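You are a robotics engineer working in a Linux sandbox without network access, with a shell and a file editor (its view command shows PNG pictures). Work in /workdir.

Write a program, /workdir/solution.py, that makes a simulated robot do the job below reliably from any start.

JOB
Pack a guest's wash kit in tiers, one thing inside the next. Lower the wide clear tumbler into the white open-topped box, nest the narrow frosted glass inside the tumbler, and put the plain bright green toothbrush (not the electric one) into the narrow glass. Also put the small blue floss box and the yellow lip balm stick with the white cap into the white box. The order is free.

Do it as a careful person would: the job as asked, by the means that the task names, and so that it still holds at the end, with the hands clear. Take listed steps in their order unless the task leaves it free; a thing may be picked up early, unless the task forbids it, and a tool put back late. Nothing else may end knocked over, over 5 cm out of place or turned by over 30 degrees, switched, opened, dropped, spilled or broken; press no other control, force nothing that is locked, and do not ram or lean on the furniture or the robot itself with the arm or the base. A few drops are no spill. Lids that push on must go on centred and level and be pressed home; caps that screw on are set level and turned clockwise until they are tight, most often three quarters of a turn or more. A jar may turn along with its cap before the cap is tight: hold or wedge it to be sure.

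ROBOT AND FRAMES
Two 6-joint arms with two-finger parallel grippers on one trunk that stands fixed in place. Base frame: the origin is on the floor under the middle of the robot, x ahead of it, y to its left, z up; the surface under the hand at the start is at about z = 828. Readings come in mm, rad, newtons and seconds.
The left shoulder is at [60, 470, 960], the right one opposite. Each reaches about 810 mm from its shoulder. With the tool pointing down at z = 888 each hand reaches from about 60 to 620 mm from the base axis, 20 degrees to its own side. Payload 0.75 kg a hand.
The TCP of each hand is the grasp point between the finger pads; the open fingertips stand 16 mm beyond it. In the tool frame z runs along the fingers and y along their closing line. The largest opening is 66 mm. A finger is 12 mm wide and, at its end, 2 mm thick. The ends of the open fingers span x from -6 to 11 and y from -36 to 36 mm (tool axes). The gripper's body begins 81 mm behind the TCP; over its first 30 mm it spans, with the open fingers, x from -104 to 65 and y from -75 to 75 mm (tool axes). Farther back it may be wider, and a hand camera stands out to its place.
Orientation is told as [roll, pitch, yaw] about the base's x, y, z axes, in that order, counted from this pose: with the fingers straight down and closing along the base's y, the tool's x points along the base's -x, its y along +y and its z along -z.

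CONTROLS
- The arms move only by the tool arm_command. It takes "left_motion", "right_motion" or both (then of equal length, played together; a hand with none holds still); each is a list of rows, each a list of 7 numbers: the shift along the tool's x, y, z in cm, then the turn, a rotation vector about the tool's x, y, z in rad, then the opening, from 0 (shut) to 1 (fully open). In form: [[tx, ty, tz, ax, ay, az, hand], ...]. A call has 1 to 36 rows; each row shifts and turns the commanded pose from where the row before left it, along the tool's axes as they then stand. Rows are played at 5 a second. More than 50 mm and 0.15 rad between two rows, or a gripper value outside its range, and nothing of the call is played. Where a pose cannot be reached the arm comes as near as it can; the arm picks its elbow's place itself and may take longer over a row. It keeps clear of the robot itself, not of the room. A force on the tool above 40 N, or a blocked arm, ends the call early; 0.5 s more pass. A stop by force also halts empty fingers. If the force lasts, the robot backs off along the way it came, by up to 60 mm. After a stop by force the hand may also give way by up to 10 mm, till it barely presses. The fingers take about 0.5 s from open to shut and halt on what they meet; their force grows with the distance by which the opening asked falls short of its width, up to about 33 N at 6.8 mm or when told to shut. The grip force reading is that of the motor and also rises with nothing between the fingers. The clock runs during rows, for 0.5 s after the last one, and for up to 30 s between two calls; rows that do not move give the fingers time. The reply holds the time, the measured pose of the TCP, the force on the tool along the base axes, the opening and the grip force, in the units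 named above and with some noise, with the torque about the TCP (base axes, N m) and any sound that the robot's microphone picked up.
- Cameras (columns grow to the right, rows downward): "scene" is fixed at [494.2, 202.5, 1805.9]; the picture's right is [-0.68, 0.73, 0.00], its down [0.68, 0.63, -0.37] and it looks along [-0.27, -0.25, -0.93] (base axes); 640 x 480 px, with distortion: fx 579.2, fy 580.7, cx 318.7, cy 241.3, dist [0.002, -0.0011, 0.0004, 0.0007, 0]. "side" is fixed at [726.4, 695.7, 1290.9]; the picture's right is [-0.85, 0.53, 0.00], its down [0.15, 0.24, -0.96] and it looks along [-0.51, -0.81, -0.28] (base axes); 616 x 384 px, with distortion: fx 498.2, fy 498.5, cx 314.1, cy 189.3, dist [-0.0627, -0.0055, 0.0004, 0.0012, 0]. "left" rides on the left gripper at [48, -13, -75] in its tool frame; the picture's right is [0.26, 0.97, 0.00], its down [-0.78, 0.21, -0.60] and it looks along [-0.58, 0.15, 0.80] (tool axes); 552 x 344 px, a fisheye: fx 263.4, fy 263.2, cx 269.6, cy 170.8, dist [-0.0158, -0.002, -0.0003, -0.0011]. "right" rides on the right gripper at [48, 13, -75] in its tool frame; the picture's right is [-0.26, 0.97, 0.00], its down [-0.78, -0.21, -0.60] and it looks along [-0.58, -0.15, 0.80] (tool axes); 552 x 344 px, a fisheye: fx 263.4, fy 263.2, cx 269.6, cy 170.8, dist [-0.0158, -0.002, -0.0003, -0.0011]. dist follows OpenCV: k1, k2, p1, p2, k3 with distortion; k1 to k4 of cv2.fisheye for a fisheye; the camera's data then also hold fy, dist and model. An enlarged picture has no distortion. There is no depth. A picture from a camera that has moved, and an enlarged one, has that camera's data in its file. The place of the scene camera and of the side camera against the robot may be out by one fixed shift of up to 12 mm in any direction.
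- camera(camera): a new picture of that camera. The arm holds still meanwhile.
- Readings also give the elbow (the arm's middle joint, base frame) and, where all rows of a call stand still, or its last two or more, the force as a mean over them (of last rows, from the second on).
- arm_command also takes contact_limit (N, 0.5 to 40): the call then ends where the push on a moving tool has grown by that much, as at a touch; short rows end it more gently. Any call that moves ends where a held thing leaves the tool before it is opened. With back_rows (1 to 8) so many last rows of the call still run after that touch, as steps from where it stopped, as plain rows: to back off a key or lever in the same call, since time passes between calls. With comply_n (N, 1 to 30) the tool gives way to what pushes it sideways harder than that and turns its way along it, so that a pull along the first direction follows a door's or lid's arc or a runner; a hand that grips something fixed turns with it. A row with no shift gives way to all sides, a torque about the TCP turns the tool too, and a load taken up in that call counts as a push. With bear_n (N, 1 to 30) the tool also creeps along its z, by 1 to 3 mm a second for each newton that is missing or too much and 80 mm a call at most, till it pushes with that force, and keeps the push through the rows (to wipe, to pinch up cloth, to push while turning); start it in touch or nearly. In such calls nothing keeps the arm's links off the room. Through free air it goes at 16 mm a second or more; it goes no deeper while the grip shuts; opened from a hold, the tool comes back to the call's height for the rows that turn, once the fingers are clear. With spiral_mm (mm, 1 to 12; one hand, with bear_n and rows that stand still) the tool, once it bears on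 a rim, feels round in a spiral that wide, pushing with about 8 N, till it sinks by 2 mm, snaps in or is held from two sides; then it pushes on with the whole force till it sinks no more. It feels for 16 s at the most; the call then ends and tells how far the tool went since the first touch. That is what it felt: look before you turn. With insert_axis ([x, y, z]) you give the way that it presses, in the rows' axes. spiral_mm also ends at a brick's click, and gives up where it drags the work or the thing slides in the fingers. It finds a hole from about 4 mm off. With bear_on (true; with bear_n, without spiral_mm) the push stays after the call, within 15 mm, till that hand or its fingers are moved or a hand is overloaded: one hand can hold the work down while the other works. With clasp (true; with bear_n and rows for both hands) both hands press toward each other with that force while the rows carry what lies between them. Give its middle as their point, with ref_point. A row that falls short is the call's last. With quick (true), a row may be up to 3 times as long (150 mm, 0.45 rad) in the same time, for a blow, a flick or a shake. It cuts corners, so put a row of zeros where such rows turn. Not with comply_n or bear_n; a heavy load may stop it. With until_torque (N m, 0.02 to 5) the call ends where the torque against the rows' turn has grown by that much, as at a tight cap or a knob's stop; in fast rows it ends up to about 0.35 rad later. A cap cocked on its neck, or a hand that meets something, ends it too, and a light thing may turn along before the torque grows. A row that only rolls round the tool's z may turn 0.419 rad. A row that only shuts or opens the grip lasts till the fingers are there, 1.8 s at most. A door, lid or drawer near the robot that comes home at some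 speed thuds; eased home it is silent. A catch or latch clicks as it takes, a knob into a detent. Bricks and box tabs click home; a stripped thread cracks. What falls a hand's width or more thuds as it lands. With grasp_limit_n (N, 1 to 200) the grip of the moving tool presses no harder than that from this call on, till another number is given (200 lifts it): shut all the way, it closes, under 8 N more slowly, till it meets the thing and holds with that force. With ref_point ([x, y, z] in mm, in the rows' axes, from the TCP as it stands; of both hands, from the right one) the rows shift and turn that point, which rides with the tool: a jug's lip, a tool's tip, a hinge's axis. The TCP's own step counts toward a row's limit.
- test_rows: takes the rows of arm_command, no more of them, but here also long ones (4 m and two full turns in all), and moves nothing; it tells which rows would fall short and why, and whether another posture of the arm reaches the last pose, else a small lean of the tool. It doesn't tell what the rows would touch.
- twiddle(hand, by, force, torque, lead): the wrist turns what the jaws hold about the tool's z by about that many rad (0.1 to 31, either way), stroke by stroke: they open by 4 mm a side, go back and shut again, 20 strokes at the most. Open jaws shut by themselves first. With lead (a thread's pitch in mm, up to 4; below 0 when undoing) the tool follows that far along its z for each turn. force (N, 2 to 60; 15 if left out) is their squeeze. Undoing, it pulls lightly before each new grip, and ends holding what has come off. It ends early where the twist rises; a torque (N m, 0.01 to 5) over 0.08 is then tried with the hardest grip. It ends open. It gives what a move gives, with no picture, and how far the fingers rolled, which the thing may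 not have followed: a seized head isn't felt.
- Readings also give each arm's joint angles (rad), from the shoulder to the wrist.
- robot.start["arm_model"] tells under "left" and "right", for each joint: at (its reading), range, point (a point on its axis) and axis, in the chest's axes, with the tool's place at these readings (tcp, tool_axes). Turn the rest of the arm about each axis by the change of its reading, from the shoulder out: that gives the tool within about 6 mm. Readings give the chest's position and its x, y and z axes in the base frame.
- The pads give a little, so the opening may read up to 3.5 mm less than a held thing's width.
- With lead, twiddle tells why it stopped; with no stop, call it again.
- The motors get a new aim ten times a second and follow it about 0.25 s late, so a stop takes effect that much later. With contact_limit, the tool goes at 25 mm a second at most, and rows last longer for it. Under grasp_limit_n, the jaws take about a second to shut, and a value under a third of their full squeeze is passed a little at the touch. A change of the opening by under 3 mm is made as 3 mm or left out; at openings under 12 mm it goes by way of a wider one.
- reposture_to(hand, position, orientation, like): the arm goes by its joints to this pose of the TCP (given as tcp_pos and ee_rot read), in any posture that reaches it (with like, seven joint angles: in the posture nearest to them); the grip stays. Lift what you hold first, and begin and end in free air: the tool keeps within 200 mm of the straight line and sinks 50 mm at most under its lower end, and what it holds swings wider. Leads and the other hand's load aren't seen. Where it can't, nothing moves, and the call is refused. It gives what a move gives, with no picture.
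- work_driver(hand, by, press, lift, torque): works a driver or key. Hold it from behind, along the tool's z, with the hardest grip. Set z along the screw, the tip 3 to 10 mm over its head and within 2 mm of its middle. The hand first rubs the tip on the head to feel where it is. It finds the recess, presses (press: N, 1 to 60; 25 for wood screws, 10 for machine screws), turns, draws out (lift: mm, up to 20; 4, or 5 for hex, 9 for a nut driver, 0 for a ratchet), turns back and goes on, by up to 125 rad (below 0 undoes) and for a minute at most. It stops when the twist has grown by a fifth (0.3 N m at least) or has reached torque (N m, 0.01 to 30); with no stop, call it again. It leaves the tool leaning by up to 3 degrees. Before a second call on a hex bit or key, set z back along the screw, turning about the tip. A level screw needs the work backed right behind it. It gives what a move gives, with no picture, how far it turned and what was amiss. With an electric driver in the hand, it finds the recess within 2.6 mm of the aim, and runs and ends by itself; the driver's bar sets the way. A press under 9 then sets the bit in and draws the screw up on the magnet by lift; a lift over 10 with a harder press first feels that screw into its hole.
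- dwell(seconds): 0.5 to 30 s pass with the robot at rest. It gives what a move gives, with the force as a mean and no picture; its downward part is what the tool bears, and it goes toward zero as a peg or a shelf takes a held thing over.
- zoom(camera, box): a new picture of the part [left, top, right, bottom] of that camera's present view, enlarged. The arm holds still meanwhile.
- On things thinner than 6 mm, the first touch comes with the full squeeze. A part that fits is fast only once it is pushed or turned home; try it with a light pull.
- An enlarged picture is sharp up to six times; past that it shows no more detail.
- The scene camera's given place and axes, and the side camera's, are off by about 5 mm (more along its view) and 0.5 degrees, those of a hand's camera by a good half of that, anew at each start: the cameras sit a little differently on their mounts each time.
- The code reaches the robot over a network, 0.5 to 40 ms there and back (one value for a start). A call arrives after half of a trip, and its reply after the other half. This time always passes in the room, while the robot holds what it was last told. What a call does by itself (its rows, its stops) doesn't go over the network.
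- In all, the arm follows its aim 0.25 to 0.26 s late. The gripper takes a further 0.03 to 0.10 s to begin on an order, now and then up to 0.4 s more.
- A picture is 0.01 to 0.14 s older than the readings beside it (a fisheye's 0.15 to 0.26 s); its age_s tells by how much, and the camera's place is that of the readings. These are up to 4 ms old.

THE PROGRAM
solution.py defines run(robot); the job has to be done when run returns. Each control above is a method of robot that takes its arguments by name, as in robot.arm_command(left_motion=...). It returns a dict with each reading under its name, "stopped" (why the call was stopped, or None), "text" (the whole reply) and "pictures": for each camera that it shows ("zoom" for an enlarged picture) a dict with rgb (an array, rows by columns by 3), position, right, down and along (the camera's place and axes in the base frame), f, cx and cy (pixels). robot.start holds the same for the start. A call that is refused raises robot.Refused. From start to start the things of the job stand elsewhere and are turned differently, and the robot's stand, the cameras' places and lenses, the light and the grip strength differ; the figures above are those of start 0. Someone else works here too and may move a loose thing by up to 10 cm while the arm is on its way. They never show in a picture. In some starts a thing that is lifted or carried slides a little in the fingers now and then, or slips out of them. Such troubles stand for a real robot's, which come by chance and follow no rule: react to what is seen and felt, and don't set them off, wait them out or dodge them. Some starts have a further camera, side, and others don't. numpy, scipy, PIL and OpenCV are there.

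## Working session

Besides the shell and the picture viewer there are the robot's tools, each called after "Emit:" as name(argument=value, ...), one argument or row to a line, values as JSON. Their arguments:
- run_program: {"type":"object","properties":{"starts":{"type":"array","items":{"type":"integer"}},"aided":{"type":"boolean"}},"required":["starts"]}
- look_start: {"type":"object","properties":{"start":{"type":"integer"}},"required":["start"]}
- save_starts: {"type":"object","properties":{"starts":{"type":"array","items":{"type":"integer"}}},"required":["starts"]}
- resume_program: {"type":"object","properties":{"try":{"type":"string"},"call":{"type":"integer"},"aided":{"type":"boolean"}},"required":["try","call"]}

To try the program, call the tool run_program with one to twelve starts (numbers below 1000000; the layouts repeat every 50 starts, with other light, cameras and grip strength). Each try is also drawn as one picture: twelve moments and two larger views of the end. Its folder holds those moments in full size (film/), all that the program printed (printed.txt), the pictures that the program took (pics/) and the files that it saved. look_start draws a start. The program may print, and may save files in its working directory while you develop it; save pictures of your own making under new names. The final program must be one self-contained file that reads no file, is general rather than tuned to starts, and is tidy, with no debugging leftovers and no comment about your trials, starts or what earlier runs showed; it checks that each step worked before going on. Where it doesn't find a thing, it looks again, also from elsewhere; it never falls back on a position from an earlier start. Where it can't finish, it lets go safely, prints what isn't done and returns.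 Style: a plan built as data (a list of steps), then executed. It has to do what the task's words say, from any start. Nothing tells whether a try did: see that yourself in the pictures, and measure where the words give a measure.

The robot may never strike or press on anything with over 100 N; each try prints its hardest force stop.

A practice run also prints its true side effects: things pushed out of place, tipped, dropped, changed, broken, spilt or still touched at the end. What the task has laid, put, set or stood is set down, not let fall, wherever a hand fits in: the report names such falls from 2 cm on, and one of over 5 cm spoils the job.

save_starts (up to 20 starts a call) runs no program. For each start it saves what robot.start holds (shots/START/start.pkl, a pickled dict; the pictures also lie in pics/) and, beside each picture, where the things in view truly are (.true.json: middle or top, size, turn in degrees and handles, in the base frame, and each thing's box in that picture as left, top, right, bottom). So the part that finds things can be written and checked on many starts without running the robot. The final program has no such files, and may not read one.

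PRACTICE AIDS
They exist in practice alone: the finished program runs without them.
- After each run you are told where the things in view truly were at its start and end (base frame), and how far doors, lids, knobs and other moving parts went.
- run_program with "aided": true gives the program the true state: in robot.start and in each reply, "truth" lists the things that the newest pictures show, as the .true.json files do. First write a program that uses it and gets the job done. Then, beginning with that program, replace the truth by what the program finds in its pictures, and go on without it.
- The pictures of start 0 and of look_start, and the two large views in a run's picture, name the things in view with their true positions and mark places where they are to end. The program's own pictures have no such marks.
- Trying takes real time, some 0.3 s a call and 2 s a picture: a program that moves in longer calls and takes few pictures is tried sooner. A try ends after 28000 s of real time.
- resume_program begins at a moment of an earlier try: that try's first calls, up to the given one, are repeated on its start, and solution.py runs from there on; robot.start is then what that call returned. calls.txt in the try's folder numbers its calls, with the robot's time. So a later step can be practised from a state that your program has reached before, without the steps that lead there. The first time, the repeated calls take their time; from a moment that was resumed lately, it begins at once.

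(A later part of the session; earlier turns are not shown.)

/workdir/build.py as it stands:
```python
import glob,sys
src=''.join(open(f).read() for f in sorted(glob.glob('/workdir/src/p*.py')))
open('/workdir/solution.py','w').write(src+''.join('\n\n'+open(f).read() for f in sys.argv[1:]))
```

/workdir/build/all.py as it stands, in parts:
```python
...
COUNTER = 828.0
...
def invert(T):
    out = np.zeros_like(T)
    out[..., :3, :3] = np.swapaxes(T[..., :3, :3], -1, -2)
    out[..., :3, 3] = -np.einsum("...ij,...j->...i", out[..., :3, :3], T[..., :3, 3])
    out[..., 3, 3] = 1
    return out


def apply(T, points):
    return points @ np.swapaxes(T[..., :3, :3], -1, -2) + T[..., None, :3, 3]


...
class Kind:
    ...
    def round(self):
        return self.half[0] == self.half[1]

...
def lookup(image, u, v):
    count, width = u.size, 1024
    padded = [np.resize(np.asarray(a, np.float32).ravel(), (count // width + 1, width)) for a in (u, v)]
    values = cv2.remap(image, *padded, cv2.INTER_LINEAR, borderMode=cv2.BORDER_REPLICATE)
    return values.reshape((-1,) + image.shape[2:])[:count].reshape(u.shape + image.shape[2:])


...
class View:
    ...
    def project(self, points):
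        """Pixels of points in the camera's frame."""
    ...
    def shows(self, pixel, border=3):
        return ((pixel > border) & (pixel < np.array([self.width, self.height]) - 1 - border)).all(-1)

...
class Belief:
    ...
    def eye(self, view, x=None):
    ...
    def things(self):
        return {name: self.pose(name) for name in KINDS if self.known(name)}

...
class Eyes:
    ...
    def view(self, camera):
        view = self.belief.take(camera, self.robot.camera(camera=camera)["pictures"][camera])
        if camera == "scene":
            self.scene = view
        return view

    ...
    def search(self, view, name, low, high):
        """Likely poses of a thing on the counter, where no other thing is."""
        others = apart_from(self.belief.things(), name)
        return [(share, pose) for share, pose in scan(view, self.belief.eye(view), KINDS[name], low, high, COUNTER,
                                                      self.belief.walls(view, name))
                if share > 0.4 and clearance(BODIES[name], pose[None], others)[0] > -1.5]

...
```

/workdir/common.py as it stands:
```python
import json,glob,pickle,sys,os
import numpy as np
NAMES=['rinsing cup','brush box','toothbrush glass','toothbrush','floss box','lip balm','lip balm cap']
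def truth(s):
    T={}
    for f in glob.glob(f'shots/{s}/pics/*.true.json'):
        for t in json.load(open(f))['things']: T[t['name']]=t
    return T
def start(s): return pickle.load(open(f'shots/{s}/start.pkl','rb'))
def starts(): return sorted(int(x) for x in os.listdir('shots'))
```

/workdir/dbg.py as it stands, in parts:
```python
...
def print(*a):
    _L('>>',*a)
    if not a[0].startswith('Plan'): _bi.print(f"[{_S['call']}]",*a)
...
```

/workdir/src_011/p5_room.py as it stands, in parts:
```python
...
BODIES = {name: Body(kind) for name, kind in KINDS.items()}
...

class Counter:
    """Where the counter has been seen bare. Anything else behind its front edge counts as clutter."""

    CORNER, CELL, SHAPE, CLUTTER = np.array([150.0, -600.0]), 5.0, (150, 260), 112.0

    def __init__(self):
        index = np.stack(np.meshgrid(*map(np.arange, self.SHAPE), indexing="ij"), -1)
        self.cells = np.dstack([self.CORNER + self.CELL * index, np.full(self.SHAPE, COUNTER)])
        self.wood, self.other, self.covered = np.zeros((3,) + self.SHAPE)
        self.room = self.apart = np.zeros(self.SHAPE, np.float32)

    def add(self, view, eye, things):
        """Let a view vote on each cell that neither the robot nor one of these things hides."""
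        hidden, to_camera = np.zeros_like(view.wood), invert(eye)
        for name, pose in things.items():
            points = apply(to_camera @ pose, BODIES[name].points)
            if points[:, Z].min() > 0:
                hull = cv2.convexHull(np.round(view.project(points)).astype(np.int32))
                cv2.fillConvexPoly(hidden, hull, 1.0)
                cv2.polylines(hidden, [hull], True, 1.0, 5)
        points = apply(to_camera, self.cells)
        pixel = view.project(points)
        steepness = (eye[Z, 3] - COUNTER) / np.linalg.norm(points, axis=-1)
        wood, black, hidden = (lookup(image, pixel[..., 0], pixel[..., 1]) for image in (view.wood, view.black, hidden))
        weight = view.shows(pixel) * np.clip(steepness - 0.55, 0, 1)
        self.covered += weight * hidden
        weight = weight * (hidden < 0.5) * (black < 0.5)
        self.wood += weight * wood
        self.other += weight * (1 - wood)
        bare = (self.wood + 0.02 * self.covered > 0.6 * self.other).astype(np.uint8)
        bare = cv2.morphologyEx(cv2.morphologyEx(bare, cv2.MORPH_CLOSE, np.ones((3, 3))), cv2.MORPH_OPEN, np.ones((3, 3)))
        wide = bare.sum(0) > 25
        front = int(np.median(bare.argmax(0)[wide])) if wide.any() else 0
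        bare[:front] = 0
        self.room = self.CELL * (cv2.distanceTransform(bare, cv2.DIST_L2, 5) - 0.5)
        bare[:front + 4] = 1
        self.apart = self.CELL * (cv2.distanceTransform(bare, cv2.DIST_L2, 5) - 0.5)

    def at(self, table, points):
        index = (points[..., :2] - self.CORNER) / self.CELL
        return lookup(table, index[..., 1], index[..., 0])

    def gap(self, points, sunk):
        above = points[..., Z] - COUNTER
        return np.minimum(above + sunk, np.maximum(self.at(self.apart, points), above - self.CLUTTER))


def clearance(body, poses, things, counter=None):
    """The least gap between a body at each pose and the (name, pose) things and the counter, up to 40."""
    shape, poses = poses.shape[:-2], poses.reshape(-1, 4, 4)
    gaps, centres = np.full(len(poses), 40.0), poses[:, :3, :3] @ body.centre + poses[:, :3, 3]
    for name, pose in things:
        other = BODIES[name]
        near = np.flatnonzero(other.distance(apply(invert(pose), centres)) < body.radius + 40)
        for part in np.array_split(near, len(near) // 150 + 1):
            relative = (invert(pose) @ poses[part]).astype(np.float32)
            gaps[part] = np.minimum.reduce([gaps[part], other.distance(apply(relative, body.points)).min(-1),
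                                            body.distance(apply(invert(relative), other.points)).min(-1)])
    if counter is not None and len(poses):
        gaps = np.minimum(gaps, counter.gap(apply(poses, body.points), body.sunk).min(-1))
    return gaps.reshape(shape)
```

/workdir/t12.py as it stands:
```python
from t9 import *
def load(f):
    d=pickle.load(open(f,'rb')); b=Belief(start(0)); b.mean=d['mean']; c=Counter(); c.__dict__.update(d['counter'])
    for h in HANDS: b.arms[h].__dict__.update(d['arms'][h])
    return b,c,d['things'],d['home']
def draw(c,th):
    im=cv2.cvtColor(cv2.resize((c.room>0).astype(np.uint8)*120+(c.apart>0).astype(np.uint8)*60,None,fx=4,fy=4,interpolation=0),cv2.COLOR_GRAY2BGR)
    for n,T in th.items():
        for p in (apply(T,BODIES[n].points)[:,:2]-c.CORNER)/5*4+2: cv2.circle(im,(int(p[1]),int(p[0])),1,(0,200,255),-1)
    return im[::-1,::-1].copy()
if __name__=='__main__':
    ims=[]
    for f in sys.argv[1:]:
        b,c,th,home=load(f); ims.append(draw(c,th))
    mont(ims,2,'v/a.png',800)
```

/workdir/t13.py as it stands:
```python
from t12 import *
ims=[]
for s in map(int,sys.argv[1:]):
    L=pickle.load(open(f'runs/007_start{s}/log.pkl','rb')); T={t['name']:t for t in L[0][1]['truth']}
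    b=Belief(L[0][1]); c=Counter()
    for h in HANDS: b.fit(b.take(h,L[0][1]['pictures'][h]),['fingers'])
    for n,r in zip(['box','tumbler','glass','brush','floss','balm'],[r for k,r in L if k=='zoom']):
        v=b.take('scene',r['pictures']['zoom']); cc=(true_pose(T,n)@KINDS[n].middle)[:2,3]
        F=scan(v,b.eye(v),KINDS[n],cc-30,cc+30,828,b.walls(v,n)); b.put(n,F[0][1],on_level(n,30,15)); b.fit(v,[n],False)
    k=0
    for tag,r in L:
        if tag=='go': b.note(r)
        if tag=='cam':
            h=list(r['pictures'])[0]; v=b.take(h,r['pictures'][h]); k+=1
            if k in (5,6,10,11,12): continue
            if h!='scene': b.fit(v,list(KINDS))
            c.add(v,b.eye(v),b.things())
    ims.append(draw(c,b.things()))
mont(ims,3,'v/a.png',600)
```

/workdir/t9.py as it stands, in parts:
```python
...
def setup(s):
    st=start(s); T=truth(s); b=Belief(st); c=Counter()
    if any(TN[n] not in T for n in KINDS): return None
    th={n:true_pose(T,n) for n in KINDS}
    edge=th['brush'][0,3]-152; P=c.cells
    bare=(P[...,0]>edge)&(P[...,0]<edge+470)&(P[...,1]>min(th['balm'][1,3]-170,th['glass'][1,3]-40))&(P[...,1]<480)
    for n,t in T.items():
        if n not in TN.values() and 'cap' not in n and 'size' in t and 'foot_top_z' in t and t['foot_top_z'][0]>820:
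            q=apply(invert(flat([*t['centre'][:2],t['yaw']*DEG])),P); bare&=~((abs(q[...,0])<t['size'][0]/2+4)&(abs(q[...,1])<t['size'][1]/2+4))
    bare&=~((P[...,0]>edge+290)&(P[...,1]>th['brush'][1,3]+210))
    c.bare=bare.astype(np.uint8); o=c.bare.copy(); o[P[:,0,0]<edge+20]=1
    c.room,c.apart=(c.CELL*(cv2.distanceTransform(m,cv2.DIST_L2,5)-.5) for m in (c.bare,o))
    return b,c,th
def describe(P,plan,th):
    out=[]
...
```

```bash
cd /workdir && python3 - <<'EOF'
p='/workdir/src/p5_room.py'; s=open(p).read()
old=s[s.index('class Counter:'):s.index('def clearance(')]
new='''class Counter:
    """Where the counter has been seen bare. Anything else behind its front edge counts as clutter.

    Clutter is taken to be TALL, or LOW where a camera has seen bare counter through the air at that height.
    """

    CORNER, CELL, SHAPE, LOW, TALL = np.array([150.0, -600.0]), 5.0, (150, 260), 70.0, 112.0

    def __init__(self):
        index = np.stack(np.meshgrid(*map(np.arange, self.SHAPE), indexing="ij"), -1)
        self.cells = np.stack([np.dstack([self.CORNER + self.CELL * index, np.full(self.SHAPE, COUNTER + z)]) for z in (0, self.LOW)])
        self.wood, self.other, self.covered = np.zeros((3, 2) + self.SHAPE)
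        self.room = self.apart = self.apart_above = np.zeros(self.SHAPE, np.float32)

    def add(self, view, eye, things):
        """Let a view vote on each cell that neither the robot nor one of these things hides."""
        hidden, to_camera = np.zeros_like(view.wood), invert(eye)
        for name, pose in things.items():
            points = apply(to_camera @ pose, BODIES[name].points)
            if points[:, Z].min() > 0:
                hull = cv2.convexHull(np.round(view.project(points)).astype(np.int32))
                cv2.fillConvexPoly(hidden, hull, 1.0)
                cv2.polylines(hidden, [hull], True, 1.0, 5)
        points = apply(to_camera, self.cells)
        pixel = view.project(points)
        steepness = (eye[Z, 3] - self.cells[..., Z]) / np.linalg.norm(points, axis=-1)
        wood, black, hidden = (lookup(image, pixel[..., 0], pixel[..., 1]) for image in (view.wood, view.black, hidden))
        weight = view.shows(pixel) * np.clip(steepness - 0.55, 0, 1)
        self.covered += weight * hidden
        weight = weight * (hidden < 0.5) * (black < 0.5)
        self.wood += weight * wood
        self.other += weight * (1 - wood)
        bare = smoothed(self.wood[0] + 0.02 * self.covered[0] > 0.6 * self.other[0])
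        wide = bare.sum(0) > 25
        front = int(np.median(bare.argmax(0)[wide])) if wide.any() else 0
        bare[:front] = 0
        self.room = self.depth(bare)
        bare[:front + 4] = 1
        self.apart, self.apart_above = self.depth(bare), self.depth(bare | smoothed(self.wood[1] > 0.04))

    def depth(self, mask):
        return self.CELL * (cv2.distanceTransform(mask, cv2.DIST_L2, 5) - 0.5)

    def at(self, table, points):
        index = (points[..., :2] - self.CORNER) / self.CELL
        return lookup(table, index[..., 1], index[..., 0])

    def gap(self, points, sunk):
        above = points[..., Z] - COUNTER
        over_low = np.minimum(self.at(self.apart_above, points), above - self.LOW)
        return np.minimum(above + sunk, np.maximum.reduce([self.at(self.apart, points), over_low, above - self.TALL]))


def smoothed(mask):
    square = np.ones((3, 3))
    return cv2.morphologyEx(cv2.morphologyEx(mask.astype(np.uint8), cv2.MORPH_CLOSE, square), cv2.MORPH_OPEN, square)


'''
s=s.replace(old,new); open(p,'w').write(s)
p='/workdir/t12.py'; s=open(p).read()
s=s.replace("(c.room>0).astype(np.uint8)*120+(c.apart>0).astype(np.uint8)*60","(c.room>0).astype(np.uint8)*80+(c.apart>0).astype(np.uint8)*50+(c.apart_above>0).astype(np.uint8)*70"); open(p,'w').write(s)
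p='/workdir/t9.py'; s=open(p).read()
s=s.replace("P=c.cells\n","P=c.cells[0]\n").replace("    return b,c,th\n","    o[(P[...,0]<edge+335)&(P[...,1]>th['brush'][1,3]+100)&(P[...,1]<th['brush'][1,3]+400)]=1; c.apart_above=c.depth(o)\n    return b,c,th\n"); open(p,'w').write(s)
EOF
python3 t13.py 0 3 5 8 9 11; python3 t9.py 18 31
```

```text
18 17s box@440,340,155 l40:5 | tum l0:3 | flo l0:6 | bal@320,0 r10:1 | bal l10:4 | gla@360,40 r20:2 | gla l10:3 | box@598,45,80 l40:4 | bru l70:4
31 29s box@420,-240,-21 r40:3 | tum@380,0 l10:1 | tum r0:3 | flo@360,-20 l20:2 | flo r0:6 | bal r10:5 | gla r10:5 | box@611,-132,38 r40:6 | bru r60:4
```

View /workdir/v/a.png

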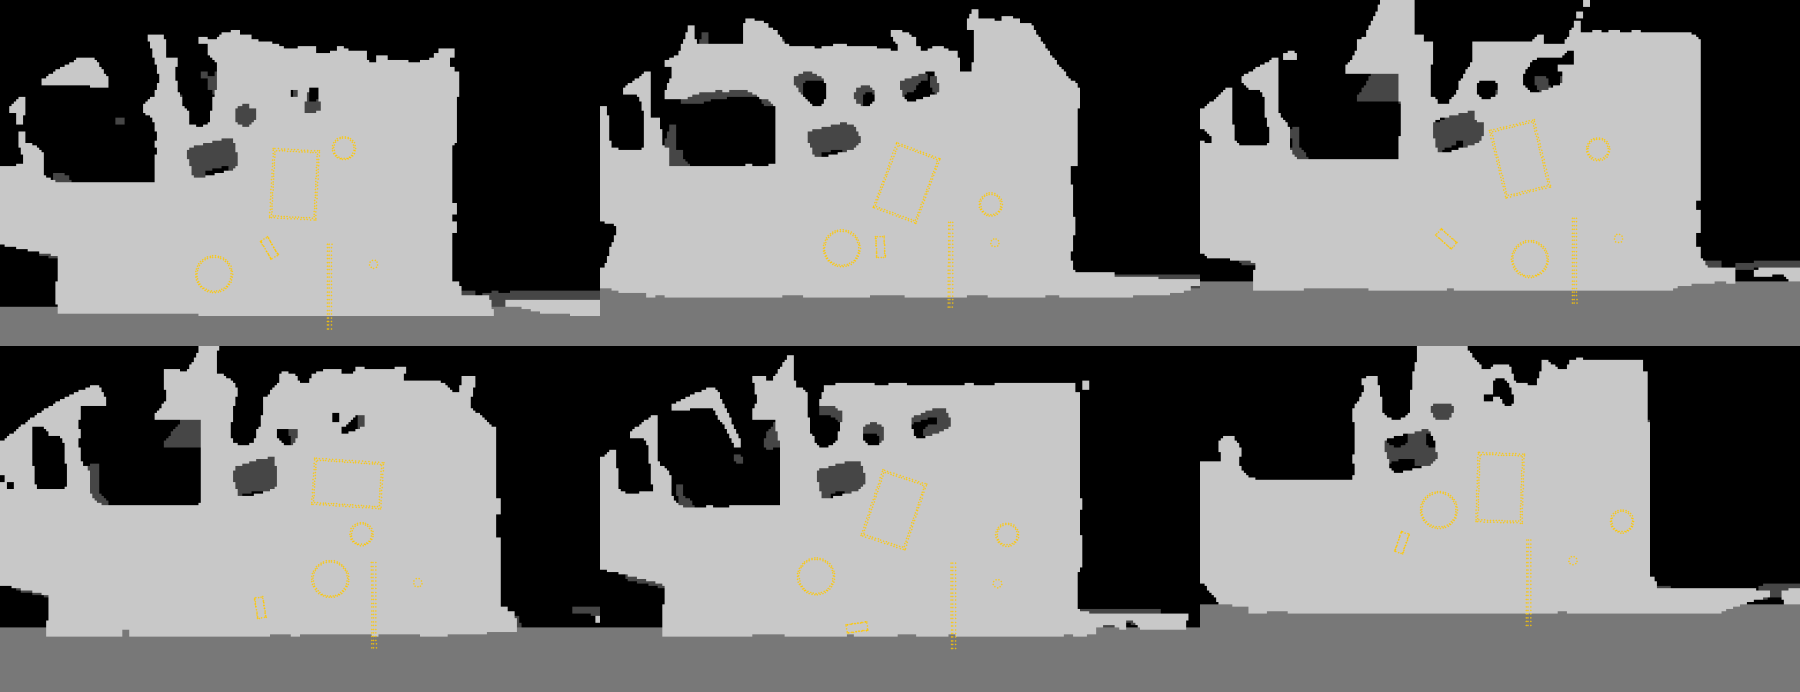

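```bash
cd /workdir && python3 - <<'EOF'
p='/workdir/src/p5_room.py'; s=open(p).read()
s=s.replace("self.depth(bare | smoothed(self.wood[1] > 0.04))","self.depth(bare | smoothed(bare | (self.wood[1] > 0.04), 7))")
s=s.replace('''def smoothed(mask):
    square = np.ones((3, 3))''','''def smoothed(mask, size=3):
    square = np.ones((size, size))''')
open(p,'w').write(s)
EOF
python3 t13.py 0 3 11 && python3 build.py dbg.py
cat > summ.py <<'EOF'
import sys,glob,re
for d in sorted(glob.glob(f'/workdir/runs/{sys.argv[1]}_*'),key=lambda d:int(d.split('start')[-1])):
    L=open(d+'/log.txt').read().split('\n')
    print(d.split('/')[-1],' '.join(f"{m[1][:3]}{m[2][0]}{m[3]}" for l in L for m in [re.search(r'PICK (\w+) (\w+) lean (\d+)',l)] if m), L[-2][-28:])
    for l in L:
        if ('>>' in l and 'Plan' not in l) or 'STOP' in l or 'TEXT' in l: print('    ',l[:170])
EOF
```

```text
(no output)
```

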